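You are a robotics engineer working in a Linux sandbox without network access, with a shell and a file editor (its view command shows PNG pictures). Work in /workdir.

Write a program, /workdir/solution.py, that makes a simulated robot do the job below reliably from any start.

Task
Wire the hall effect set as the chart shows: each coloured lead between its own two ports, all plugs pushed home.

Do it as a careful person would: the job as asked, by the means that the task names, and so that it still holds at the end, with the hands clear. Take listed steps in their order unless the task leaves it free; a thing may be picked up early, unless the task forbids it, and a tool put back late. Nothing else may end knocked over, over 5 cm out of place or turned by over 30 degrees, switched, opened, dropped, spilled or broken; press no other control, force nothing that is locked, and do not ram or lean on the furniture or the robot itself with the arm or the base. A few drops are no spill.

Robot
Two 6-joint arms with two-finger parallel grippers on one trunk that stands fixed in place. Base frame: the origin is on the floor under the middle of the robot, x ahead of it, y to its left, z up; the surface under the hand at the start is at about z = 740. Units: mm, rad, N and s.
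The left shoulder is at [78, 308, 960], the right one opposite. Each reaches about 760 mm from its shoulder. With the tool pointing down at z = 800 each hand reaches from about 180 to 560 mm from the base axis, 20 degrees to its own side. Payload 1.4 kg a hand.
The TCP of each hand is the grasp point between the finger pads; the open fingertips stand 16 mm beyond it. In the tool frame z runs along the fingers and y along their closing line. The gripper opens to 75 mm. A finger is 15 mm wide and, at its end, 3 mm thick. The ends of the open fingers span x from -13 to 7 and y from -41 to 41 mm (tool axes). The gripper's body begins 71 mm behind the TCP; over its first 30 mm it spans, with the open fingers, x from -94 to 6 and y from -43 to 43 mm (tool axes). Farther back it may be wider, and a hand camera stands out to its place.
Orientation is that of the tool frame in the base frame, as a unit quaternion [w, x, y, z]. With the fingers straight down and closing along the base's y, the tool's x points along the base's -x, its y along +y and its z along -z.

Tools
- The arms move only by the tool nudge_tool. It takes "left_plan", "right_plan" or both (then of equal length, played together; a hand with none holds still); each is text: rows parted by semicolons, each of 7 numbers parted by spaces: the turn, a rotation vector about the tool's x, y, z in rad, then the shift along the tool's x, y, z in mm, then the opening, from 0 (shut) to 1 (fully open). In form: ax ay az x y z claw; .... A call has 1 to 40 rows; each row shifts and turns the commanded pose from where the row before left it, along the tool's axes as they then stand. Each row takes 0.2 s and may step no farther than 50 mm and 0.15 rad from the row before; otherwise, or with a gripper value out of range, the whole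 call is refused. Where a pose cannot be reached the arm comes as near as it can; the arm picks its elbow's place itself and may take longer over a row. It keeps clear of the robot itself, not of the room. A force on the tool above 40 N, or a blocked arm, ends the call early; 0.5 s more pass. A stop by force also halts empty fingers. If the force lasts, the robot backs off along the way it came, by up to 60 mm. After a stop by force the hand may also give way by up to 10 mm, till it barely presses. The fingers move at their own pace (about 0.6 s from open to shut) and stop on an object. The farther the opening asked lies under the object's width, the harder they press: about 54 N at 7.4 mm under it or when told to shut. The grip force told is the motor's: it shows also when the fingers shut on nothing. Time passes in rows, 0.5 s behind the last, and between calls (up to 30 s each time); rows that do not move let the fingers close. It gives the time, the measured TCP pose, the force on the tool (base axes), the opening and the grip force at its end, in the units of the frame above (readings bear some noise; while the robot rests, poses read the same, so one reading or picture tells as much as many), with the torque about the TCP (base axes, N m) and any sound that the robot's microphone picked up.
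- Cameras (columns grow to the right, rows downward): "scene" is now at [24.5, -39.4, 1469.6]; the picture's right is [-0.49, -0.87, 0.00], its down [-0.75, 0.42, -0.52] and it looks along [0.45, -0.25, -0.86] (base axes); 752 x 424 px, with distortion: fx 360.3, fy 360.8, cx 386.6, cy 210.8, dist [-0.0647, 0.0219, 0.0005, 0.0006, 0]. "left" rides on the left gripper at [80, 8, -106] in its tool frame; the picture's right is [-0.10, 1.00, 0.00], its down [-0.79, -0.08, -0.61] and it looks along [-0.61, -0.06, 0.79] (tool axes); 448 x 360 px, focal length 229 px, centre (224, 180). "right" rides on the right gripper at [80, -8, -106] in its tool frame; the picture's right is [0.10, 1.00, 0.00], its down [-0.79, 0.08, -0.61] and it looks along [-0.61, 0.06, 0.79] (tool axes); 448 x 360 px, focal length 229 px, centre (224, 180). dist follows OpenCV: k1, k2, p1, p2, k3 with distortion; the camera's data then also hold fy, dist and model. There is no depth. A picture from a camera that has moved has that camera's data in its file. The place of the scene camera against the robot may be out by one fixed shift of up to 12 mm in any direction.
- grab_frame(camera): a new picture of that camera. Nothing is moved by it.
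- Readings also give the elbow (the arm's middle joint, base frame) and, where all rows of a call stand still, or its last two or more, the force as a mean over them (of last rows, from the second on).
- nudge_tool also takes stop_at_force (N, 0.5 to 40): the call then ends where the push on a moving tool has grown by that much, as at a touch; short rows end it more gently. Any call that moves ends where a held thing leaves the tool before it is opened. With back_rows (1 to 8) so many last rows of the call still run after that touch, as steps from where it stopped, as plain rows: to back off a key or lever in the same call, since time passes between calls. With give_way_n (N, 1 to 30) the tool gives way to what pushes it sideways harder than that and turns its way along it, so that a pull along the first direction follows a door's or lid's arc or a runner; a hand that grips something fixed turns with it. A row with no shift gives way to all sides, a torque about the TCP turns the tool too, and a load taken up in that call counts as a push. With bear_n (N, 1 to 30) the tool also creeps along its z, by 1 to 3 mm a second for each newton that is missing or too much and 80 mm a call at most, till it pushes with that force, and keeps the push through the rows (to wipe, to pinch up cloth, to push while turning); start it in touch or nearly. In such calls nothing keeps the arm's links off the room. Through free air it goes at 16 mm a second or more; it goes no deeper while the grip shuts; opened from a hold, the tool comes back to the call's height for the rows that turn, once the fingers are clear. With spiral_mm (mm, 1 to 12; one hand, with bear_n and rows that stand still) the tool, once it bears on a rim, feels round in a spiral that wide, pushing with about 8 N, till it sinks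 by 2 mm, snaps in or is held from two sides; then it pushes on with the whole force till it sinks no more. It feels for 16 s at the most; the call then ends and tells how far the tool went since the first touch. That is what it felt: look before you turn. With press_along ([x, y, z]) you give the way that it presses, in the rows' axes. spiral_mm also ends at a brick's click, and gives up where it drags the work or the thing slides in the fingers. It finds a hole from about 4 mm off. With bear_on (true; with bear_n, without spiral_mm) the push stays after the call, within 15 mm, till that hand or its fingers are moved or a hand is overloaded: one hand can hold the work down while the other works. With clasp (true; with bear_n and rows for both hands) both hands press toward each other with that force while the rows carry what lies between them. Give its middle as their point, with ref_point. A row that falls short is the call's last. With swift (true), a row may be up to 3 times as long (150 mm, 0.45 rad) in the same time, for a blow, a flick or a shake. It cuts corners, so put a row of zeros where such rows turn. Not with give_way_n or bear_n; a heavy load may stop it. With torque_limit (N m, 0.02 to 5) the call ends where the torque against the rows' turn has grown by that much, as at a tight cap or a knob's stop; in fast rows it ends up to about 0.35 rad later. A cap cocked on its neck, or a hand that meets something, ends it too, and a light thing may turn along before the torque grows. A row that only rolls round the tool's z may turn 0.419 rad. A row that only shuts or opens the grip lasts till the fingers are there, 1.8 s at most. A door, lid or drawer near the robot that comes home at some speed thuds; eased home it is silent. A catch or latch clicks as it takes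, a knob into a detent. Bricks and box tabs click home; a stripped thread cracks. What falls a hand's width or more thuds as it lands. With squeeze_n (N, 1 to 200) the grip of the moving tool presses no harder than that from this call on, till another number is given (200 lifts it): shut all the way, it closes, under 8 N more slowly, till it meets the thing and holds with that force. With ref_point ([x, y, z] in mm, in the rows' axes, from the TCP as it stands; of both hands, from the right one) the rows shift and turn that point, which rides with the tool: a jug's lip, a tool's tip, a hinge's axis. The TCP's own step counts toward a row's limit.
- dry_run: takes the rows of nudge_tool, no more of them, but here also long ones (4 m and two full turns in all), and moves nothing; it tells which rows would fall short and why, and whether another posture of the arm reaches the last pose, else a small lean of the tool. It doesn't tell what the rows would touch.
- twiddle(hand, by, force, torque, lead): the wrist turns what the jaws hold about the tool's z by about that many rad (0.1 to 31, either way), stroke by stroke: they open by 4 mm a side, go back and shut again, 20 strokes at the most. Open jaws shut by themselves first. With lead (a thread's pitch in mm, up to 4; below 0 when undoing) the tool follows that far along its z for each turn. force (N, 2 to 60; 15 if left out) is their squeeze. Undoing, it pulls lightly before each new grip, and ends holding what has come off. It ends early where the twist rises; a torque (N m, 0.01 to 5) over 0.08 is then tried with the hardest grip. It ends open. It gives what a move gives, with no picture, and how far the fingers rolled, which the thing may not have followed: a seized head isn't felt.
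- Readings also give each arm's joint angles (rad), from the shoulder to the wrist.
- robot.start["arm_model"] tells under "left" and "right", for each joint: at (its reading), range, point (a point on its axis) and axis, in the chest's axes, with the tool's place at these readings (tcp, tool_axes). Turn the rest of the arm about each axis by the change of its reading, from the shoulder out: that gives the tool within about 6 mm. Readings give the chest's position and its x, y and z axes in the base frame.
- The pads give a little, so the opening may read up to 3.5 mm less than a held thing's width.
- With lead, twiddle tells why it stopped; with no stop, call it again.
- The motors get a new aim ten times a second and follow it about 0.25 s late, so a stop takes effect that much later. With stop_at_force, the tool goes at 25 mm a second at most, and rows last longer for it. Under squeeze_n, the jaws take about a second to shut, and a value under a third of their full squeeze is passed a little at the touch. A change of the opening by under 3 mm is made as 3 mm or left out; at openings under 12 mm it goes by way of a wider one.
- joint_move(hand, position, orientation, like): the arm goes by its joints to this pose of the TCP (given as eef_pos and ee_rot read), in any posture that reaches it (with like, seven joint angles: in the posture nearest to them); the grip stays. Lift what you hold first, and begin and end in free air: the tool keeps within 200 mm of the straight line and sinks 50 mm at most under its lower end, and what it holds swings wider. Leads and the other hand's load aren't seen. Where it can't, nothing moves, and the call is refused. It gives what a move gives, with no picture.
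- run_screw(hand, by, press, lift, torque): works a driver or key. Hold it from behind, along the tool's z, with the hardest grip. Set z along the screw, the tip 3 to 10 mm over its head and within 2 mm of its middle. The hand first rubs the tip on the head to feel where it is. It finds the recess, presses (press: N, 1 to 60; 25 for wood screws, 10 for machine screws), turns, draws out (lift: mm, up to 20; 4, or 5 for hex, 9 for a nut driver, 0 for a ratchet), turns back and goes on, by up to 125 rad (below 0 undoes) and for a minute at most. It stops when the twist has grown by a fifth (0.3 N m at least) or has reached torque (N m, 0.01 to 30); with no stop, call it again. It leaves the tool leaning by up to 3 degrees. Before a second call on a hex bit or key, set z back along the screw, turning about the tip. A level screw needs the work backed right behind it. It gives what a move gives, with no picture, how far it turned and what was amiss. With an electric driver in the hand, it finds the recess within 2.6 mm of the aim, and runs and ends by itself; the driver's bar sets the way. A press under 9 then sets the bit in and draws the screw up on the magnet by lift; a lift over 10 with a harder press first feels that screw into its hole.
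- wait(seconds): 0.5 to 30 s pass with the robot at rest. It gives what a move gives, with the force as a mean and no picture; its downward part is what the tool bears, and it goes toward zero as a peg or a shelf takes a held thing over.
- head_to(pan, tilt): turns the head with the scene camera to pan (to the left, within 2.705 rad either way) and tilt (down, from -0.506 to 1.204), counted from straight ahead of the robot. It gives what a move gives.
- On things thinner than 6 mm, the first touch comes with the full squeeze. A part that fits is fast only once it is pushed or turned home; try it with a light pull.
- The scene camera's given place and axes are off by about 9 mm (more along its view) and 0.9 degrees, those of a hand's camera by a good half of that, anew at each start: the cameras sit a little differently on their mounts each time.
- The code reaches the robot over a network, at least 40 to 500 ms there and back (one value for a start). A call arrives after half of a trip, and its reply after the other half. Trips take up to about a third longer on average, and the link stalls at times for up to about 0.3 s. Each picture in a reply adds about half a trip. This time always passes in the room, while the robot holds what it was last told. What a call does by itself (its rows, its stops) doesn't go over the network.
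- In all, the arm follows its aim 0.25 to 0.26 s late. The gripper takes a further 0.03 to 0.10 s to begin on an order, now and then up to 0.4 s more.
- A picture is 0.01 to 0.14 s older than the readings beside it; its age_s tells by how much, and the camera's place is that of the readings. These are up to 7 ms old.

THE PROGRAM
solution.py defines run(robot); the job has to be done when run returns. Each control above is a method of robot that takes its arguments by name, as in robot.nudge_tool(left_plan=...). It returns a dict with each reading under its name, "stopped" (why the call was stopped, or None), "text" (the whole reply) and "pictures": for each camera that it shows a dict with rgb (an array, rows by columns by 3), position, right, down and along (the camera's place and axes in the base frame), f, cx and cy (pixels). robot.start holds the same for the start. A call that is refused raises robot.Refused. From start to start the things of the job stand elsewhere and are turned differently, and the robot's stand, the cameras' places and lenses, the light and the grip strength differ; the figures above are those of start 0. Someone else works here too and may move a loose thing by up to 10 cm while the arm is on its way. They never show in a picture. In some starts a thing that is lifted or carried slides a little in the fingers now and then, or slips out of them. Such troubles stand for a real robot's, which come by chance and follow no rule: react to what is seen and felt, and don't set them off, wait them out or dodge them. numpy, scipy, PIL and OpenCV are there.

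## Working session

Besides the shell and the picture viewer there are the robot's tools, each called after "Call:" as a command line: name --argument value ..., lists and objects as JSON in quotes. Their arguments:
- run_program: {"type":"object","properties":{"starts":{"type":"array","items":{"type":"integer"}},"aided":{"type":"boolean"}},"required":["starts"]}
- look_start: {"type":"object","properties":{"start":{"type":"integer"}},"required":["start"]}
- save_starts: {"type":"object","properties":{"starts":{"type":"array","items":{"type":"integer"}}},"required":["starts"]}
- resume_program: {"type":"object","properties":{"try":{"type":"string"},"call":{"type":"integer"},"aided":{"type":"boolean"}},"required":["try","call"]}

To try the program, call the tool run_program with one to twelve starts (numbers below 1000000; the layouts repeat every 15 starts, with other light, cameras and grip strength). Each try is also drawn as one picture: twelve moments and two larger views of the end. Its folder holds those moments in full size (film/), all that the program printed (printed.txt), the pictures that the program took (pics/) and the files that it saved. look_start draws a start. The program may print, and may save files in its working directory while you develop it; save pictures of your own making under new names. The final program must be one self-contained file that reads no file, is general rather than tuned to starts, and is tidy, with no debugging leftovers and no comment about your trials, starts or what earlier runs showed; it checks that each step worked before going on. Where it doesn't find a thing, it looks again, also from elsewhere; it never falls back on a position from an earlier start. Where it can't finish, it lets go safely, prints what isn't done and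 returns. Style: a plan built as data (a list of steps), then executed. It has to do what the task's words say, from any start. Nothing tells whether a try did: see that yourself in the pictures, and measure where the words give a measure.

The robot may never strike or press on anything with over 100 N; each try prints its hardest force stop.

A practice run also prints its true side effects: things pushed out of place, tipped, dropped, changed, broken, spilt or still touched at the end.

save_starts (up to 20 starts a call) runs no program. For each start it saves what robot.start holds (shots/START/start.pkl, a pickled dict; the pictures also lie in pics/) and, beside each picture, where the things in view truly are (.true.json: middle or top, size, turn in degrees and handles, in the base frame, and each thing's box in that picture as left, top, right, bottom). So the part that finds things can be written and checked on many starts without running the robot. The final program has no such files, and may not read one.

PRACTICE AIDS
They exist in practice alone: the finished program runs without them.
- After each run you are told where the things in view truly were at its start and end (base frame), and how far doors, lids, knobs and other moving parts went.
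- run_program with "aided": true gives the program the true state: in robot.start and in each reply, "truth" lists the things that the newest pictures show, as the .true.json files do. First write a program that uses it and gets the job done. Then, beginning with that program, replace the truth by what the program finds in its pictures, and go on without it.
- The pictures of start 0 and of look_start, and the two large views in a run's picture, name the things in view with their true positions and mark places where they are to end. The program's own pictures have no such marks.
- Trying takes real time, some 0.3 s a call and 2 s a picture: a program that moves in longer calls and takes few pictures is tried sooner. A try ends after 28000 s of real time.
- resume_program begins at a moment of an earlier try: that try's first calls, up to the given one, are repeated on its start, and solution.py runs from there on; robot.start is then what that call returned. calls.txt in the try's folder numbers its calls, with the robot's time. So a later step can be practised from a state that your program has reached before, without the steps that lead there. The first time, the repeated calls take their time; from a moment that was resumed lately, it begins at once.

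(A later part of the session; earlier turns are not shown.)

Call:
run_program --starts '[2,3,4,5,6,7,8,9]' --aided true

```text
start 2: the program crashed; ended at 71 s after 59 calls; force stops 0; side effects: hs black lead a is still touched; picture: runs/015_start2/film.png
truly, at the start (base frame, mm): blue lead middle [269.0, 215.0, 742.0]; blue plug middle [370.0, 283.0, 745.0], turned -77.0 degrees; blue plug middle [390.0, 200.0, 745.0], turned -77.0 degrees; red lead middle [337.0, 72.0, 743.0]; red plug middle [436.0, 144.0, 745.0], turned -72.0 degrees; red plug middle [459.0, 64.0, 745.0], turned -79.0 degrees; white lead middle [366.0, 59.0, 743.0]; white plug middle [481.0, 103.0, 745.0], turned -90.0 degrees; white plug middle [480.0, 17.0, 745.0], turned -85.0 degrees; black lead middle [385.0, -69.0, 743.0]; black plug middle [494.0, -15.0, 745.0], turned -84.0 degrees; black plug middle [503.0, -99.0, 745.0], turned -84.0 degrees; yellow lead middle [309.0, -154.0, 743.0]; yellow plug middle [431.0, -154.0, 745.0], turned -110.0 degrees; yellow plug middle [402.0, -233.0, 745.0], turned -110.0 degrees; green lead middle [321.0, -292.0, 743.0]
truly, at the end (base frame, mm): blue lead middle [269.0, 215.0, 742.0]; blue plug middle [370.0, 283.0, 745.0], turned -77.0 degrees; blue plug middle [390.0, 200.0, 745.0], turned -77.0 degrees; red lead middle [337.0, 72.0, 743.0]; red plug middle [436.0, 144.0, 745.0], turned -72.0 degrees; red plug middle [459.0, 64.0, 745.0], turned -79.0 degrees; white lead middle [366.0, 59.0, 743.0]; white plug middle [481.0, 103.0, 745.0], turned -90.0 degrees; white plug middle [480.0, 17.0, 745.0], turned -85.0 degrees; black lead middle [402.0, -64.0, 751.0]; black plug middle [527.0, -31.0, 775.0],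 turned -90.0 degrees; black plug middle [503.0, -100.0, 746.0], turned -84.0 degrees; yellow lead middle [309.0, -154.0, 743.0]; yellow plug middle [431.0, -154.0, 745.0], turned -110.0 degrees; yellow plug middle [402.0, -233.0, 745.0], turned -110.0 degrees; green lead middle [321.0, -292.0, 743.0]
['black', 'white', 'red', 'yellow', 'green', 'blue']
[51 #46] pick right black plug at -70, -3, turned 7 tilt 0.5 back False cost 0.9
[65 #54] insert 6
Traceback (most recent call last):
  File "solution.py", line 1450, in run
    for c in order + order: job.wire(c)
                            ~~~~~~~~^^^
  File "solution.py", line 1356, in wire
    action(argument)
    ~~~~~~^^^^^^^^^^
  File "solution.py", line 1415, in g
    return f(self, *a, **k)
  File "solution.py", line 1282, in insert
    if self.sinks_in(port, roll):
       ~~~~~~~~~~~~~^^^^^^^^^^^^
  File "solution.py", line 1435, in sinks_in
    r = _sinks(self, port, roll)
  File "solution.py", line 1305, in sinks_in
    first = self.shove(port, roll, 3)
  File "solution.py", line 1429, in shove
    SEQ.append(f"{force}{'W' if wiggle == WIDE_WIGGLE else ''}:{d:.1f}" + '!' * self.arm.has_heard('snap') + 'b' * (np.abs(self.arm.command - self.arm.q).max() < 0.02))
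                                                                                                             ~~~~^~~~~~~~~~~~~~~~~~~~~~~~~~~~~~~~~~~~~~~~~~~~~~~~~~~~~~
TypeError: can't multiply sequence by non-int of type 'numpy.bool'

start 3: the program crashed; ended at 76 s after 59 calls; force stops 0; side effects: hs red lead b is still touched; picture: runs/015_start3/film.png
truly, at the start (base frame, mm): blue lead middle [238.0, 185.0, 741.0]; blue plug middle [329.0, 267.0, 745.0], turned -68.0 degrees; blue plug middle [360.0, 189.0, 745.0], turned -68.0 degrees; red lead middle [347.0, 86.0, 743.0]; red plug middle [460.0, 133.0, 745.0], turned -88.0 degrees; red plug middle [463.0, 48.0, 745.0], turned -88.0 degrees; white lead middle [318.0, -42.0, 743.0]; white plug middle [436.0, 4.0, 745.0], turned -85.0 degrees; white plug middle [428.0, -80.0, 745.0], turned -87.0 degrees; black lead middle [357.0, -64.0, 743.0]; black plug middle [478.0, -45.0, 745.0], turned -102.0 degrees; black plug middle [459.0, -129.0, 745.0], turned -98.0 degrees; yellow lead middle [329.0, -241.0, 743.0]; yellow plug middle [440.0, -190.0, 745.0], turned -86.0 degrees; yellow plug middle [447.0, -275.0, 745.0], turned -86.0 degrees; green lead middle [337.0, -288.0, 743.0]
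truly, at the end (base frame, mm): blue lead middle [238.0, 185.0, 741.0]; blue plug middle [329.0, 267.0, 745.0], turned -68.0 degrees; blue plug middle [360.0, 189.0, 745.0], turned -68.0 degrees; red lead middle [388.0, 72.0, 751.0]; red plug middle [460.0, 133.0, 746.0], turned -88.0 degrees; red plug middle [531.0, 58.0, 776.0], turned -90.0 degrees; white lead middle [318.0, -42.0, 743.0]; white plug middle [436.0, 4.0, 745.0], turned -85.0 degrees; white plug middle [428.0, -80.0, 745.0], turned -87.0 degrees; black lead middle [357.0, -64.0, 743.0]; black plug middle [478.0, -45.0, 745.0], turned -102.0 degrees; black plug middle [459.0, -129.0, 745.0], turned -98.0 degrees; yellow lead middle [329.0, -241.0, 743.0]; yellow plug middle [440.0, -190.0, 745.0], turned -86.0 degrees; yellow plug middle [447.0, -275.0, 745.0], turned -86.0 degrees; green lead middle [337.0, -288.0, 743.0]
['red', 'black', 'green', 'yellow', 'white', 'blue']
[55 #46] pick left red plug at -103, 59, turned 1 tilt 0.5 back False cost 1.0
[69 #54] insert 4
Traceback (most recent call last):
  File "solution.py", line 1450, in run
    for c in order + order: job.wire(c)
                            ~~~~~~~~^^^
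  File "solution.py", line 1356, in wire
    action(argument)
    ~~~~~~^^^^^^^^^^
  File "solution.py", line 1415, in g
    return f(self, *a, **k)
  File "solution.py", line 1282, in insert
    if self.sinks_in(port, roll):
       ~~~~~~~~~~~~~^^^^^^^^^^^^
  File "solution.py", line 1435, in sinks_in
    r = _sinks(self, port, roll)
  File "solution.py", line 1305, in sinks_in
    first = self.shove(port, roll, 3)
  File "solution.py", line 1429, in shove
    SEQ.append(f"{force}{'W' if wiggle == WIDE_WIGGLE else ''}:{d:.1f}" + '!' * self.arm.has_heard('snap') + 'b' * (np.abs(self.arm.command - self.arm.q).max() < 0.02))
                                                                                                             ~~~~^~~~~~~~~~~~~~~~~~~~~~~~~~~~~~~~~~~~~~~~~~~~~~~~~~~~~~
TypeError: can't multiply sequence by non-int of type 'numpy.bool'

start 4: the program crashed; ended at 92 s after 62 calls; force stops 0; side effects: hs green lead a is still touched; picture: runs/015_start4/film.png
truly, at the start (base frame, mm): blue lead middle [286.0, 178.0, 743.0]; blue plug middle [386.0, 239.0, 745.0], turned -79.0 degrees; blue plug middle [413.0, 157.0, 745.0], turned -83.0 degrees; red lead middle [288.0, 158.0, 743.0]; red plug middle [407.0, 188.0, 745.0], turned -96.0 degrees; red plug middle [397.0, 104.0, 745.0], turned -97.0 degrees; white lead middle [302.0, -41.0, 743.0]; white plug middle [379.0, 54.0, 745.0], turned -59.0 degrees; white plug middle [422.0, -20.0, 745.0], turned -59.0 degrees; black lead middle [303.0, -154.0, 743.0]; black plug middle [411.0, -97.0, 745.0], turned -83.0 degrees; black plug middle [422.0, -182.0, 745.0], turned -84.0 degrees; yellow lead middle [254.0, -212.0, 744.0]; yellow plug middle [376.0, -225.0, 745.0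], turned -115.0 degrees; yellow plug middle [338.0, -301.0, 745.0], turned -117.0 degrees; green lead middle [310.0, -406.0, 743.0]
truly, at the end (base frame, mm): blue lead middle [286.0, 178.0, 743.0]; blue plug middle [386.0, 239.0, 745.0], turned -79.0 degrees; blue plug middle [413.0, 157.0, 745.0], turned -83.0 degrees; red lead middle [288.0, 158.0, 743.0]; red plug middle [407.0, 188.0, 745.0], turned -96.0 degrees; red plug middle [397.0, 104.0, 745.0], turned -97.0 degrees; white lead middle [302.0, -41.0, 743.0]; white plug middle [379.0, 54.0, 745.0], turned -59.0 degrees; white plug middle [422.0, -20.0, 745.0], turned -59.0 degrees; black lead middle [303.0, -154.0, 742.0]; black plug middle [411.0, -97.0, 745.0], turned -83.0 degrees; black plug middle [422.0, -182.0, 745.0], turned -84.0 degrees; yellow lead middle [254.0, -212.0, 744.0]; yellow plug middle [376.0, -225.0, 745.0], turned -115.0 degrees; yellow plug middle [338.0, -301.0, 745.0], turned -117.0 degrees; green lead middle [332.0, 4.0, 751.0]
['green', 'black', 'red', 'blue', 'white', 'yellow']
[60 #47] pick right green plug at -84, -306, turned -2 tilt 0.5 back False cost 0.8
[74 #55] lift_out [-73.31 -76.71 465.  ]
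[84 #57] insert 3
Traceback (most recent call last):
  File "solution.py", line 1450, in run
    for c in order + order: job.wire(c)
                            ~~~~~~~~^^^
  File "solution.py", line 1356, in wire
    action(argument)
    ~~~~~~^^^^^^^^^^
  File "solution.py", line 1415, in g
    return f(self, *a, **k)
  File "solution.py", line 1282, in insert
    if self.sinks_in(port, roll):
       ~~~~~~~~~~~~~^^^^^^^^^^^^
  File "solution.py", line 1435, in sinks_in
    r = _sinks(self, port, roll)
  File "solution.py", line 1305, in sinks_in
    first = self.shove(port, roll, 3)
  File "solution.py", line 1429, in shove
    SEQ.append(f"{force}{'W' if wiggle == WIDE_WIGGLE else ''}:{d:.1f}" + '!' * self.arm.has_heard('snap') + 'b' * (np.abs(self.arm.command - self.arm.q).max() < 0.02))
                                                                                                             ~~~~^~~~~~~~~~~~~~~~~~~~~~~~~~~~~~~~~~~~~~~~~~~~~~~~~~~~~~
TypeError: can't multiply sequence by non-int of type 'numpy.bool'

start 5: the program crashed; ended at 71 s after 59 calls; force stops 0; side effects: hs red lead a is still touched; picture: runs/015_start5/film.png
truly, at the start (base frame, mm): blue lead middle [289.0, 232.0, 743.0]; blue plug middle [400.0, 283.0, 745.0], turned -86.0 degrees; blue plug middle [406.0, 198.0, 745.0], turned -86.0 degrees; red lead middle [384.0, 87.0, 743.0]; red plug middle [494.0, 139.0, 745.0], turned -85.0 degrees; red plug middle [501.0, 54.0, 745.0], turned -85.0 degrees; white lead middle [329.0, -9.0, 743.0]; white plug middle [447.0, 21.0, 745.0], turned -96.0 degrees; white plug middle [438.0, -63.0, 745.0], turned -96.0 degrees; black lead middle [368.0, -184.0, 743.0]; black plug middle [487.0, -153.0, 745.0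], turned -96.0 degrees; black plug middle [478.0, -239.0, 745.0], turned -96.0 degrees; yellow lead middle [283.0, -214.0, 743.0]; yellow plug middle [404.0, -196.0, 745.0], turned -102.0 degrees; yellow plug middle [386.0, -279.0, 745.0], turned -102.0 degrees; green lead middle [331.0, -481.0, 743.0]
truly, at the end (base frame, mm): blue lead middle [289.0, 232.0, 743.0]; blue plug middle [400.0, 283.0, 745.0], turned -86.0 degrees; blue plug middle [406.0, 198.0, 745.0], turned -86.0 degrees; red lead middle [401.0, 97.0, 751.0]; red plug middle [527.0, 132.0, 775.0], turned -90.0 degrees; red plug middle [501.0, 53.0, 746.0], turned -85.0 degrees; white lead middle [329.0, -9.0, 743.0]; white plug middle [447.0, 21.0, 745.0], turned -96.0 degrees; white plug middle [438.0, -63.0, 745.0], turned -96.0 degrees; black lead middle [368.0, -184.0, 743.0]; black plug middle [487.0, -153.0, 745.0], turned -96.0 degrees; black plug middle [478.0, -239.0, 745.0], turned -96.0 degrees; yellow lead middle [283.0, -214.0, 743.0]; yellow plug middle [404.0, -196.0, 745.0], turned -102.0 degrees; yellow plug middle [386.0, -279.0, 745.0], turned -102.0 degrees; green lead middle [331.0, -481.0, 743.0]
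['red', 'black', 'white', 'green', 'blue', 'yellow']
[52 #46] pick left red plug at -66, 247, turned 5 tilt 0.5 back False cost 2.4
[65 #54] insert 1
Traceback (most recent call last):
  File "solution.py", line 1450, in run
    for c in order + order: job.wire(c)
                            ~~~~~~~~^^^
  File "solution.py", line 1356, in wire
    action(argument)
    ~~~~~~^^^^^^^^^^
  File "solution.py", line 1415, in g
    return f(self, *a, **k)
  File "solution.py", line 1282, in insert
    if self.sinks_in(port, roll):
       ~~~~~~~~~~~~~^^^^^^^^^^^^
  File "solution.py", line 1435, in sinks_in
    r = _sinks(self, port, roll)
  File "solution.py", line 1305, in sinks_in
    first = self.shove(port, roll, 3)
  File "solution.py", line 1429, in shove
    SEQ.append(f"{force}{'W' if wiggle == WIDE_WIGGLE else ''}:{d:.1f}" + '!' * self.arm.has_heard('snap') + 'b' * (np.abs(self.arm.command - self.arm.q).max() < 0.02))
                                                                                                             ~~~~^~~~~~~~~~~~~~~~~~~~~~~~~~~~~~~~~~~~~~~~~~~~~~~~~~~~~~
TypeError: can't multiply sequence by non-int of type 'numpy.bool'

start 6: the program crashed; ended at 78 s after 62 calls; force stops 0; side effects: hs green lead a is still touched; picture: runs/015_start6/film.png
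truly, at the start (base frame, mm): blue lead middle [305.0, 314.0, 741.0]; blue plug middle [425.0, 287.0, 745.0], turned -124.0 degrees; blue plug middle [379.0, 218.0, 745.0], turned -120.0 degrees; red lead middle [329.0, 182.0, 743.0]; red plug middle [451.0, 176.0, 745.0], turned -112.0 degrees; red plug middle [417.0, 98.0, 745.0], turned -113.0 degrees; white lead middle [322.0, 11.0, 743.0]; white plug middle [441.0, 38.0, 745.0], turned -97.0 degrees; white plug middle [430.0, -46.0, 745.0], turned -97.0 degrees; black lead middle [316.0, -164.0, 743.0]; black plug middle [432.0, -124.0, 745.0], turned -91.0 degrees; black plug middle [430.0, -209.0, 745.0], turned -91.0 degrees; yellow lead middle [273.0, -330.0, 743.0]; yellow plug middle [390.0, -293.0, 745.0], turned -93.0 degrees; yellow plug middle [386.0, -378.0, 745.0], turned -93.0 degrees; green lead middle [363.0, -535.0, 743.0]
truly, at the end (base frame, mm): blue lead middle [305.0, 314.0, 741.0]; blue plug middle [425.0, 287.0, 745.0], turned -124.0 degrees; blue plug middle [379.0, 218.0, 745.0], turned -120.0 degrees; red lead middle [329.0, 182.0, 743.0]; red plug middle [451.0, 176.0, 745.0], turned -112.0 degrees; red plug middle [417.0, 98.0, 745.0], turned -113.0 degrees; white lead middle [322.0, 11.0, 743.0]; white plug middle [441.0, 38.0, 745.0], turned -97.0 degrees; white plug middle [430.0, -46.0, 745.0], turned -97.0 degrees; black lead middle [316.0, -164.0, 743.0]; black plug middle [432.0, -124.0, 745.0], turned -91.0 degrees; black plug middle [430.0, -209.0, 745.0], turned -91.0 degrees; yellow lead middle [273.0, -330.0, 743.0]; yellow plug middle [390.0, -293.0, 745.0], turned -93.0 degrees; yellow plug middle [386.0, -378.0, 745.0], turned -93.0 degrees; green lead middle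 [341.0, -23.0, 752.0]
['green', 'white', 'black', 'red', 'yellow', 'blue']
[48 #47] pick right green plug at -63, -333, turned 26 tilt 0.5 back False cost 1.4
[60 #55] lift_out [-86.02  47.95 465.  ]
[71 #57] insert 3
Traceback (most recent call last):
  File "solution.py", line 1450, in run
    for c in order + order: job.wire(c)
                            ~~~~~~~~^^^
  File "solution.py", line 1356, in wire
    action(argument)
    ~~~~~~^^^^^^^^^^
  File "solution.py", line 1415, in g
    return f(self, *a, **k)
  File "solution.py", line 1282, in insert
    if self.sinks_in(port, roll):
       ~~~~~~~~~~~~~^^^^^^^^^^^^
  File "solution.py", line 1435, in sinks_in
    r = _sinks(self, port, roll)
  File "solution.py", line 1305, in sinks_in
    first = self.shove(port, roll, 3)
  File "solution.py", line 1429, in shove
    SEQ.append(f"{force}{'W' if wiggle == WIDE_WIGGLE else ''}:{d:.1f}" + '!' * self.arm.has_heard('snap') + 'b' * (np.abs(self.arm.command - self.arm.q).max() < 0.02))
                                                                                                             ~~~~^~~~~~~~~~~~~~~~~~~~~~~~~~~~~~~~~~~~~~~~~~~~~~~~~~~~~~
TypeError: can't multiply sequence by non-int of type 'numpy.bool'

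start 7: the program crashed; ended at 71 s after 59 calls; force stops 0; side effects: hs yellow lead a is still touched; picture: runs/015_start7/film.png
truly, at the start (base frame, mm): blue lead middle [279.0, 204.0, 742.0]; blue plug middle [399.0, 251.0, 745.0], turned -81.0 degrees; blue plug middle [388.0, 168.0, 745.0], turned -89.0 degrees; red lead middle [281.0, 96.0, 743.0]; red plug middle [398.0, 115.0, 745.0], turned -101.0 degrees; red plug middle [389.0, 35.0, 745.0], turned -101.0 degrees; white lead middle [327.0, -113.0, 743.0]; white plug middle [400.0, -14.0, 745.0], turned -58.0 degrees; white plug middle [446.0, -88.0, 745.0], turned -57.0 degrees; black lead middle [316.0, -195.0, 743.0]; black plug middle [430.0, -159.0, 745.0], turned -94.0 degrees; black plug middle [430.0, -235.0, 745.0], turned -90.0 degrees; yellow lead middle [387.0, -378.0, 743.0]; yellow plug middle [461.0, -281.0, 745.0], turned -58.0 degrees; yellow plug middle [507.0, -353.0, 745.0], turned -58.0 degrees; green lead middle [382.0, -553.0, 743.0]
truly, at the end (base frame, mm): blue lead middle [279.0, 204.0, 742.0]; blue plug middle [399.0, 251.0, 745.0], turned -81.0 degrees; blue plug middle [388.0, 168.0, 745.0], turned -89.0 degrees; red lead middle [281.0, 96.0, 743.0]; red plug middle [398.0, 115.0, 745.0], turned -101.0 degrees; red plug middle [389.0, 35.0, 745.0], turned -101.0 degrees; white lead middle [327.0, -113.0, 743.0]; white plug middle [400.0, -14.0, 745.0], turned -58.0 degrees; white plug middle [446.0, -88.0, 745.0], turned -57.0 degrees; black lead middle [316.0, -195.0, 743.0]; black plug middle [430.0, -159.0, 745.0], turned -94.0 degrees; black plug middle [430.0, -235.0, 745.0], turned -90.0 degrees; yellow lead middle [411.0, -352.0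, 751.0]; yellow plug middle [531.0, -310.0, 776.0], turned -90.0 degrees; yellow plug middle [507.0, -353.0, 746.0], turned -58.0 degrees; green lead middle [382.0, -553.0, 743.0]
['yellow', 'green', 'black', 'white', 'red', 'blue']
[51 #46] pick right yellow plug at -103, -176, turned 31 tilt 0.5 back False cost 1.0
[64 #54] insert 9
Traceback (most recent call last):
  File "solution.py", line 1450, in run
    for c in order + order: job.wire(c)
                            ~~~~~~~~^^^
  File "solution.py", line 1356, in wire
    action(argument)
    ~~~~~~^^^^^^^^^^
  File "solution.py", line 1415, in g
    return f(self, *a, **k)
  File "solution.py", line 1282, in insert
    if self.sinks_in(port, roll):
       ~~~~~~~~~~~~~^^^^^^^^^^^^
  File "solution.py", line 1435, in sinks_in
    r = _sinks(self, port, roll)
  File "solution.py", line 1305, in sinks_in
    first = self.shove(port, roll, 3)
  File "solution.py", line 1429, in shove
    SEQ.append(f"{force}{'W' if wiggle == WIDE_WIGGLE else ''}:{d:.1f}" + '!' * self.arm.has_heard('snap') + 'b' * (np.abs(self.arm.command - self.arm.q).max() < 0.02))
                                                                                                             ~~~~^~~~~~~~~~~~~~~~~~~~~~~~~~~~~~~~~~~~~~~~~~~~~~~~~~~~~~
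TypeError: can't multiply sequence by non-int of type 'numpy.bool'

start 8: the program crashed; ended at 71 s after 59 calls; force stops 0; side effects: hs red lead a is still touched; picture: runs/015_start8/film.png
truly, at the start (base frame, mm): blue lead middle [336.0, 244.0, 744.0]; blue plug middle [427.0, 331.0, 745.0], turned -65.0 degrees; blue plug middle [455.0, 248.0, 746.0], turned -64.0 degrees; red lead middle [386.0, 180.0, 743.0]; red plug middle [508.0, 211.0, 745.0], turned -94.0 degrees; red plug middle [492.0, 128.0, 745.0], turned -95.0 degrees; white lead middle [354.0, 108.0, 743.0]; white plug middle [471.0, 74.0, 745.0], turned -125.0 degrees; white plug middle [422.0, 6.0, 745.0], turned -126.0 degrees; black lead middle [379.0, -113.0, 743.0]; black plug middle [492.0, -65.0, 745.0], turned -87.0 degrees; black plug middle [496.0, -150.0, 745.0], turned -87.0 degrees; yellow lead middle [261.0, -199.0, 743.0]; yellow plug middle [372.0, -146.0, 746.0], turned -86.0 degrees; yellow plug middle [378.0, -235.0, 745.0], turned -86.0 degrees; green lead middle [319.0, -302.0, 743.0]
truly, at the end (base frame, mm): blue lead middle [334.0, 250.0, 743.0]; blue plug middle [427.0, 331.0, 746.0], turned -66.0 degrees; blue plug middle [455.0, 249.0, 746.0], turned -68.0 degrees; red lead middle [398.0, 169.0, 752.0]; red plug middle [528.0, 185.0, 776.0], turned -90.0 degrees; red plug middle [492.0, 128.0, 746.0], turned -94.0 degrees; white lead middle [354.0, 108.0, 743.0]; white plug middle [470.0, 74.0, 745.0], turned -125.0 degrees; white plug middle [422.0, 6.0, 745.0], turned -126.0 degrees; black lead middle [379.0, -113.0, 743.0]; black plug middle [492.0, -65.0, 745.0], turned -87.0 degrees; black plug middle [496.0, -150.0,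 745.0], turned -87.0 degrees; yellow lead middle [261.0, -199.0, 743.0]; yellow plug middle [372.0, -146.0, 746.0], turned -86.0 degrees; yellow plug middle [378.0, -235.0, 745.0], turned -86.0 degrees; green lead middle [319.0, -302.0, 743.0]
['red', 'black', 'blue', 'green', 'white', 'yellow']
[52 #46] pick left red plug at -51, 269, turned -3 tilt 0.5 back False cost 0.8
[64 #54] insert 1
Traceback (most recent call last):
  File "solution.py", line 1450, in run
    for c in order + order: job.wire(c)
                            ~~~~~~~~^^^
  File "solution.py", line 1356, in wire
    action(argument)
    ~~~~~~^^^^^^^^^^
  File "solution.py", line 1415, in g
    return f(self, *a, **k)
  File "solution.py", line 1282, in insert
    if self.sinks_in(port, roll):
       ~~~~~~~~~~~~~^^^^^^^^^^^^
  File "solution.py", line 1435, in sinks_in
    r = _sinks(self, port, roll)
  File "solution.py", line 1305, in sinks_in
    first = self.shove(port, roll, 3)
  File "solution.py", line 1429, in shove
    SEQ.append(f"{force}{'W' if wiggle == WIDE_WIGGLE else ''}:{d:.1f}" + '!' * self.arm.has_heard('snap') + 'b' * (np.abs(self.arm.command - self.arm.q).max() < 0.02))
                                                                                                             ~~~~^~~~~~~~~~~~~~~~~~~~~~~~~~~~~~~~~~~~~~~~~~~~~~~~~~~~~~
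TypeError: can't multiply sequence by non-int of type 'numpy.bool'

start 9: the program crashed; ended at 92 s after 59 calls; force stops 0; side effects: hs white lead b is still touched; picture: runs/015_start9/film.png
truly, at the start (base frame, mm): blue lead middle [322.0, 158.0, 743.0]; blue plug middle [443.0, 170.0, 745.0], turned -105.0 degrees; blue plug middle [422.0, 88.0, 745.0], turned -105.0 degrees; red lead middle [327.0, 26.0, 743.0]; red plug middle [445.0, 35.0, 745.0], turned -106.0 degrees; red plug middle [427.0, -51.0, 745.0], turned -108.0 degrees; white lead middle [374.0, -60.0, 743.0]; white plug middle [483.0, -8.0, 745.0], turned -90.0 degrees; white plug middle [492.0, -93.0, 745.0], turned -86.0 degrees; black lead middle [307.0, -151.0, 743.0]; black plug middle [428.0, -139.0, 745.0], turned -105.0 degrees; black plug middle [406.0, -222.0, 745.0], turned -105.0 degrees; yellow lead middle [259.0, -248.0, 743.0]; yellow plug middle [362.0, -181.0, 746.0], turned -77.0 degrees; yellow plug middle [380.0, -264.0, 745.0], turned -77.0 degrees; green lead middle [308.0, -372.0, 743.0]
truly, at the end (base frame, mm): blue lead middle [322.0, 158.0, 743.0]; blue plug middle [443.0, 170.0, 745.0], turned -105.0 degrees; blue plug middle [422.0, 88.0, 745.0], turned -105.0 degrees; red lead middle [328.0, -3.0, 743.0]; red plug middle [446.0, 36.0, 745.0], turned -101.0 degrees; red plug middle [436.0, -60.0, 746.0], turned -87.0 degrees; white lead middle [405.0, -127.0, 752.0]; white plug middle [482.0, -6.0, 746.0], turned -73.0 degrees; white plug middle [532.0, -222.0, 776.0], turned -90.0 degrees; black lead middle [307.0, -151.0, 742.0]; black plug middle [428.0, -139.0, 745.0], turned -105.0 degrees; black plug middle [406.0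, -222.0, 745.0], turned -105.0 degrees; yellow lead middle [259.0, -248.0, 743.0]; yellow plug middle [362.0, -181.0, 746.0], turned -77.0 degrees; yellow plug middle [380.0, -264.0, 745.0], turned -77.0 degrees; green lead middle [308.0, -372.0, 743.0]
['white', 'red', 'blue', 'green', 'black', 'yellow']
[66 #46] pick right white plug at -68, 19, turned 3 tilt 0.5 back False cost 1.0
[83 #54] insert 8
Traceback (most recent call last):
  File "solution.py", line 1450, in run
    for c in order + order: job.wire(c)
                            ~~~~~~~~^^^
  File "solution.py", line 1356, in wire
    action(argument)
    ~~~~~~^^^^^^^^^^
  File "solution.py", line 1415, in g
    return f(self, *a, **k)
  File "solution.py", line 1282, in insert
    if self.sinks_in(port, roll):
       ~~~~~~~~~~~~~^^^^^^^^^^^^
  File "solution.py", line 1435, in sinks_in
    r = _sinks(self, port, roll)
  File "solution.py", line 1305, in sinks_in
    first = self.shove(port, roll, 3)
  File "solution.py", line 1429, in shove
    SEQ.append(f"{force}{'W' if wiggle == WIDE_WIGGLE else ''}:{d:.1f}" + '!' * self.arm.has_heard('snap') + 'b' * (np.abs(self.arm.command - self.arm.q).max() < 0.02))
                                                                                                             ~~~~^~~~~~~~~~~~~~~~~~~~~~~~~~~~~~~~~~~~~~~~~~~~~~~~~~~~~~
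TypeError: can't multiply sequence by non-int of type 'numpy.bool'
```

```bash
cd /workdir; cat > sm.sh <<'E'
#!/bin/bash
# summary of runs: troubles only
for r in runs/$1_*; do echo "== $r: picks $(grep -c '] pick' $r/printed.txt) lifts $(grep -c '] lift_out' $r/printed.txt) tries $(grep -c '  try ' $r/printed.txt) in $(grep -c ' IN$' $r/printed.txt)"; grep -v -E '^\[|^    try|^    home.*[0-9!b] *$|^ *$' $r/printed.txt | cut -c1-170 | tail -${2:-14}; done
E
chmod +x sm.sh; ./sm.sh 015
```

```text
== runs/015_start2: picks 1 lifts 0 tries 0 in 0
    ~~~~~~^^^^^^^^^^
  File "solution.py", line 1415, in g
    return f(self, *a, **k)
  File "solution.py", line 1282, in insert
    if self.sinks_in(port, roll):
       ~~~~~~~~~~~~~^^^^^^^^^^^^
  File "solution.py", line 1435, in sinks_in
    r = _sinks(self, port, roll)
  File "solution.py", line 1305, in sinks_in
    first = self.shove(port, roll, 3)
  File "solution.py", line 1429, in shove
    SEQ.append(f"{force}{'W' if wiggle == WIDE_WIGGLE else ''}:{d:.1f}" + '!' * self.arm.has_heard('snap') + 'b' * (np.abs(self.arm.command - self.arm.q).max() < 0.02))
                                                                                                             ~~~~^~~~~~~~~~~~~~~~~~~~~~~~~~~~~~~~~~~~~~~~~~~~~~~~~~~~~~
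TypeError: can't multiply sequence by non-int of type 'numpy.bool'
== runs/015_start3: picks 1 lifts 0 tries 0 in 0
    ~~~~~~^^^^^^^^^^
  File "solution.py", line 1415, in g
    return f(self, *a, **k)
  File "solution.py", line 1282, in insert
    if self.sinks_in(port, roll):
       ~~~~~~~~~~~~~^^^^^^^^^^^^
  File "solution.py", line 1435, in sinks_in
    r = _sinks(self, port, roll)
  File "solution.py", line 1305, in sinks_in
    first = self.shove(port, roll, 3)
  File "solution.py", line 1429, in shove
    SEQ.append(f"{force}{'W' if wiggle == WIDE_WIGGLE else ''}:{d:.1f}" + '!' * self.arm.has_heard('snap') + 'b' * (np.abs(self.arm.command - self.arm.q).max() < 0.02))
                                                                                                             ~~~~^~~~~~~~~~~~~~~~~~~~~~~~~~~~~~~~~~~~~~~~~~~~~~~~~~~~~~
TypeError: can't multiply sequence by non-int of type 'numpy.bool'
== runs/015_start4: picks 1 lifts 1 tries 0 in 0
    ~~~~~~^^^^^^^^^^
  File "solution.py", line 1415, in g
    return f(self, *a, **k)
  File "solution.py", line 1282, in insert
    if self.sinks_in(port, roll):
       ~~~~~~~~~~~~~^^^^^^^^^^^^
  File "solution.py", line 1435, in sinks_in
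    r = _sinks(self, port, roll)
  File "solution.py", line 1305, in sinks_in
    first = self.shove(port, roll, 3)
  File "solution.py", line 1429, in shove
    SEQ.append(f"{force}{'W' if wiggle == WIDE_WIGGLE else ''}:{d:.1f}" + '!' * self.arm.has_heard('snap') + 'b' * (np.abs(self.arm.command - self.arm.q).max() < 0.02))
                                                                                                             ~~~~^~~~~~~~~~~~~~~~~~~~~~~~~~~~~~~~~~~~~~~~~~~~~~~~~~~~~~
TypeError: can't multiply sequence by non-int of type 'numpy.bool'
== runs/015_start5: picks 1 lifts 0 tries 0 in 0
    ~~~~~~^^^^^^^^^^
  File "solution.py", line 1415, in g
    return f(self, *a, **k)
  File "solution.py", line 1282, in insert
    if self.sinks_in(port, roll):
       ~~~~~~~~~~~~~^^^^^^^^^^^^
  File "solution.py", line 1435, in sinks_in
    r = _sinks(self, port, roll)
  File "solution.py", line 1305, in sinks_in
    first = self.shove(port, roll, 3)
  File "solution.py", line 1429, in shove
    SEQ.append(f"{force}{'W' if wiggle == WIDE_WIGGLE else ''}:{d:.1f}" + '!' * self.arm.has_heard('snap') + 'b' * (np.abs(self.arm.command - self.arm.q).max() < 0.02))
                                                                                                             ~~~~^~~~~~~~~~~~~~~~~~~~~~~~~~~~~~~~~~~~~~~~~~~~~~~~~~~~~~
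TypeError: can't multiply sequence by non-int of type 'numpy.bool'
== runs/015_start6: picks 1 lifts 1 tries 0 in 0
    ~~~~~~^^^^^^^^^^
  File "solution.py", line 1415, in g
    return f(self, *a, **k)
  File "solution.py", line 1282, in insert
    if self.sinks_in(port, roll):
       ~~~~~~~~~~~~~^^^^^^^^^^^^
  File "solution.py", line 1435, in sinks_in
    r = _sinks(self, port, roll)
  File "solution.py", line 1305, in sinks_in
    first = self.shove(port, roll, 3)
  File "solution.py", line 1429, in shove
    SEQ.append(f"{force}{'W' if wiggle == WIDE_WIGGLE else ''}:{d:.1f}" + '!' * self.arm.has_heard('snap') + 'b' * (np.abs(self.arm.command - self.arm.q).max() < 0.02))
                                                                                                             ~~~~^~~~~~~~~~~~~~~~~~~~~~~~~~~~~~~~~~~~~~~~~~~~~~~~~~~~~~
TypeError: can't multiply sequence by non-int of type 'numpy.bool'
== runs/015_start7: picks 1 lifts 0 tries 0 in 0
    ~~~~~~^^^^^^^^^^
  File "solution.py", line 1415, in g
    return f(self, *a, **k)
  File "solution.py", line 1282, in insert
    if self.sinks_in(port, roll):
       ~~~~~~~~~~~~~^^^^^^^^^^^^
  File "solution.py", line 1435, in sinks_in
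    r = _sinks(self, port, roll)
  File "solution.py", line 1305, in sinks_in
    first = self.shove(port, roll, 3)
  File "solution.py", line 1429, in shove
    SEQ.append(f"{force}{'W' if wiggle == WIDE_WIGGLE else ''}:{d:.1f}" + '!' * self.arm.has_heard('snap') + 'b' * (np.abs(self.arm.command - self.arm.q).max() < 0.02))
                                                                                                             ~~~~^~~~~~~~~~~~~~~~~~~~~~~~~~~~~~~~~~~~~~~~~~~~~~~~~~~~~~
TypeError: can't multiply sequence by non-int of type 'numpy.bool'
== runs/015_start8: picks 1 lifts 0 tries 0 in 0
    ~~~~~~^^^^^^^^^^
  File "solution.py", line 1415, in g
    return f(self, *a, **k)
  File "solution.py", line 1282, in insert
    if self.sinks_in(port, roll):
       ~~~~~~~~~~~~~^^^^^^^^^^^^
  File "solution.py", line 1435, in sinks_in
    r = _sinks(self, port, roll)
  File "solution.py", line 1305, in sinks_in
    first = self.shove(port, roll, 3)
  File "solution.py", line 1429, in shove
    SEQ.append(f"{force}{'W' if wiggle == WIDE_WIGGLE else ''}:{d:.1f}" + '!' * self.arm.has_heard('snap') + 'b' * (np.abs(self.arm.command - self.arm.q).max() < 0.02))
                                                                                                             ~~~~^~~~~~~~~~~~~~~~~~~~~~~~~~~~~~~~~~~~~~~~~~~~~~~~~~~~~~
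TypeError: can't multiply sequence by non-int of type 'numpy.bool'
== runs/015_start9: picks 1 lifts 0 tries 0 in 0
    ~~~~~~^^^^^^^^^^
  File "solution.py", line 1415, in g
    return f(self, *a, **k)
  File "solution.py", line 1282, in insert
    if self.sinks_in(port, roll):
       ~~~~~~~~~~~~~^^^^^^^^^^^^
  File "solution.py", line 1435, in sinks_in
    r = _sinks(self, port, roll)
  File "solution.py", line 1305, in sinks_in
    first = self.shove(port, roll, 3)
  File "solution.py", line 1429, in shove
    SEQ.append(f"{force}{'W' if wiggle == WIDE_WIGGLE else ''}:{d:.1f}" + '!' * self.arm.has_heard('snap') + 'b' * (np.abs(self.arm.command - self.arm.q).max() < 0.02))
                                                                                                             ~~~~^~~~~~~~~~~~~~~~~~~~~~~~~~~~~~~~~~~~~~~~~~~~~~~~~~~~~~
TypeError: can't multiply sequence by non-int of type 'numpy.bool'
```

```bash
cd /workdir && ls && cat b.sh && wc -l src/*.py dev/*.py && cat dev/harness.py dev/m1.py
```

```text
__pycache__
an1.py
an2.py
an3.py
an4.py
an5.py
b.sh
ba.py
ba2.py
ba3.py
ba4.py
ba5.py
ba6.py
cam.py
common.py
dev
kin.py
lib.py
logs.py
mont.py
pics
runs
shots
sm.sh
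solution.py
src
start0
t1.py
tc.py
tp.py
ts.py
v
#!/bin/bash
cd /workdir; cat src/*.py dev/harness.py dev/$1.py > solution.py; python3 -m py_compile solution.py && echo built
   94 src/a_geometry.py
   92 src/b_view.py
  152 src/c_bench.py
  208 src/d_plugs.py
  334 src/e_arm.py
  110 src/f_plan.py
  374 src/g_job.py
   25 dev/c1.py
   16 dev/cal.py
   17 dev/fr.py
   25 dev/g1.py
   49 dev/g2.py
   30 dev/g3.py
   79 dev/harness.py
   11 dev/m1.py
   24 dev/util.py
 1640 total

import pickle, time, sys
np.set_printoptions(suppress=True, linewidth=200, precision=2)
LOG = []
LOGFILE = open('log.pkl', 'wb')
def flush(keep=0):
    while len(LOG) > keep: pickle.dump(LOG.pop(0), LOGFILE)
    LOGFILE.flush()
def note(kind, **kw): flush(6); LOG.append(dict(kind=kind, **kw))
class Spy:
    def __init__(self, robot):
        self.robot, self.start, self.Refused = robot, robot.start, robot.Refused; self.time = 0; self.calls = 0; self.truth = robot.start.get('truth'); pickle.dump(robot.start, LOGFILE)
    def __getattr__(self, name):
        def call(**kw):
            r = getattr(self.robot, name)(**kw); self.calls += 1
            self.time = r.get('time', self.time); self.truth = r.get('truth', self.truth)
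            if name == 'grab_frame': self.pic = r['pictures'][kw['camera']]; note('pic', cam=kw['camera'], pic=self.pic, truth=r.get('truth'), call=self.calls, time=self.time)
            else: note('call', name=name, kw=kw, call=self.calls, time=self.time, reply={k: v for k, v in r.items() if k != 'pictures'})
            for line in r.get('text', '').splitlines():
                if line.startswith('heard') and 'snap' not in line: print('   ', self.calls, line)
            if r.get('stopped') and 'blocked' not in r['stopped']: print('   ', self.calls, r['stopped'][:100])
            return r
        return call
_look = Arm.look
def look(self, *a, **k):
    before = self.tool; e0 = self.calibration.errors.copy(); d0 = self.calibration.doubt.copy()
    v, h = _look(self, *a, **k)
    LOG[-1].update(q=self.q.copy(), c=self.command.copy(), width=self.width, frame=v.frame, tool=self.tool, before=before, mount=self.mount, bench=self.bench, bench0=self.calibration.bench, sockets=self.sockets, errors=self.calibration.errors.copy(), e0=e0, d0=d0, args=(a, k))
    return v, h
Arm.look = look
_follow = Arm.follow
def follow(self, path, rest=1):
    q0, c0, j0, lag = self.q.copy(), self.command.copy(), self.joints, {w: l.copy() for w, l in self.lag.items()}
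    _follow(self, path, rest)
    note('move', side=self.side, q0=q0, c0=c0, j0=j0, lag=lag, path=np.array(path), q=self.q.copy(), c=self.command.copy(), joints=self.joints, rest=rest, time=self.reply['time'],
         err=difference(self.chain.forward(self.joints), self.chain.forward(path[-1])))
Arm.follow = follow
def save(robot): flush()
def truth_of(job):
    a = job.arm; T = [t for t in (job.robot.truth or []) if t['name'] == job.colour + ' plug']
    if not T: return None
    tcp = a.chain.forward(a.q)[:3, 3]; t = min(T, key=lambda t: np.linalg.norm(np.array(t['centre']) - tcp))
    return t['centre'], t['yaw'], t.get('tilt')
def traced(name):
    f = getattr(Job, name)
    def g(self, *a, **k):
        d = a[0]
        if isinstance(d, Grip): d = f'{d.arm.side} {d.plug} tilt {d.tilt} back {d.backward} cost {d.cost:.1f}'
        elif isinstance(d, list): d = d[0][:3, 3]
        print(f'[{self.robot.time:.0f} #{self.robot.calls}] {name} {d}'); note('step', name=name, arg=str(d), call=self.robot.calls, time=self.robot.time)
        return f(self, *a, **k)
    setattr(Job, name, g)
for _n in ('pick', 'lift_out', 'set_down', 'insert'): traced(_n)
_measure = Job.measure
def measure(self, arm, *a, **k):
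    h0 = self.held.copy(); r = _measure(self, arm, *a, **k)
    for l in LOG[-1:]:
        if l['kind'] == 'pic': l.update(held0=h0, held=self.held.copy(), colour=self.colour, true=truth_of(self))
    return r
Job.measure = measure
SEQ = []
_shove = Job.shove
def shove(self, port, roll, force, wiggle=None):
    d = _shove(self, port, roll, force, wiggle)
    SEQ.append(f"{force}{'W' if wiggle == WIDE_WIGGLE else ''}:{d:.1f}" + '!' * self.arm.has_heard('snap') + 'b' * (np.abs(self.arm.command - self.arm.q).max() < 0.02))
    return d
Job.shove = shove
_sinks = Job.sinks_in
def sinks_in(self, port, roll):
    t0, tr0 = apply(self.arm.tool @ self.held, PIN) - PORTS[port], truth_of(self); SEQ.clear()
    r = _sinks(self, port, roll)
    note('push', port=port, side=self.arm.side, roll=roll, touch=t0, true0=tr0, seq=list(SEQ), ok=r, true1=truth_of(self), colour=self.colour, held=self.held.copy(), call=self.robot.calls)
    print('    try', PORT_NAMES[port], 'roll', roll, 'touch', t0.round(1), tr0 or '', *SEQ, 'IN' if r else 'miss'); SEQ.clear()
    return r
Job.sinks_in = sinks_in
_home = Job.push_home
def push_home(self, port, roll):
    _home(self, port, roll); print('    home', *SEQ, 'UNSEATED' * (port in self.unseated)); note('home', seq=list(SEQ), port=port, colour=self.colour); SEQ.clear()
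Job.push_home = push_home
def run(robot):
    robot = Spy(robot)
    try:
        job = Job(robot); job.find_set()
        for a in job.arms: job.calibrate(a)
        order = job.order(); print(order)
        for c in order + order: job.wire(c)
        job.park(); s = Survey(next(job.scene_views())[0])
        for _ in range(30): print(' ' * 90)
        print('FILLED', len(job.filled), 'seen', sum(s.is_filled(p, c) for p, c in job.filled.items()), 'unseated', job.unseated)
    finally: save(robot)
```

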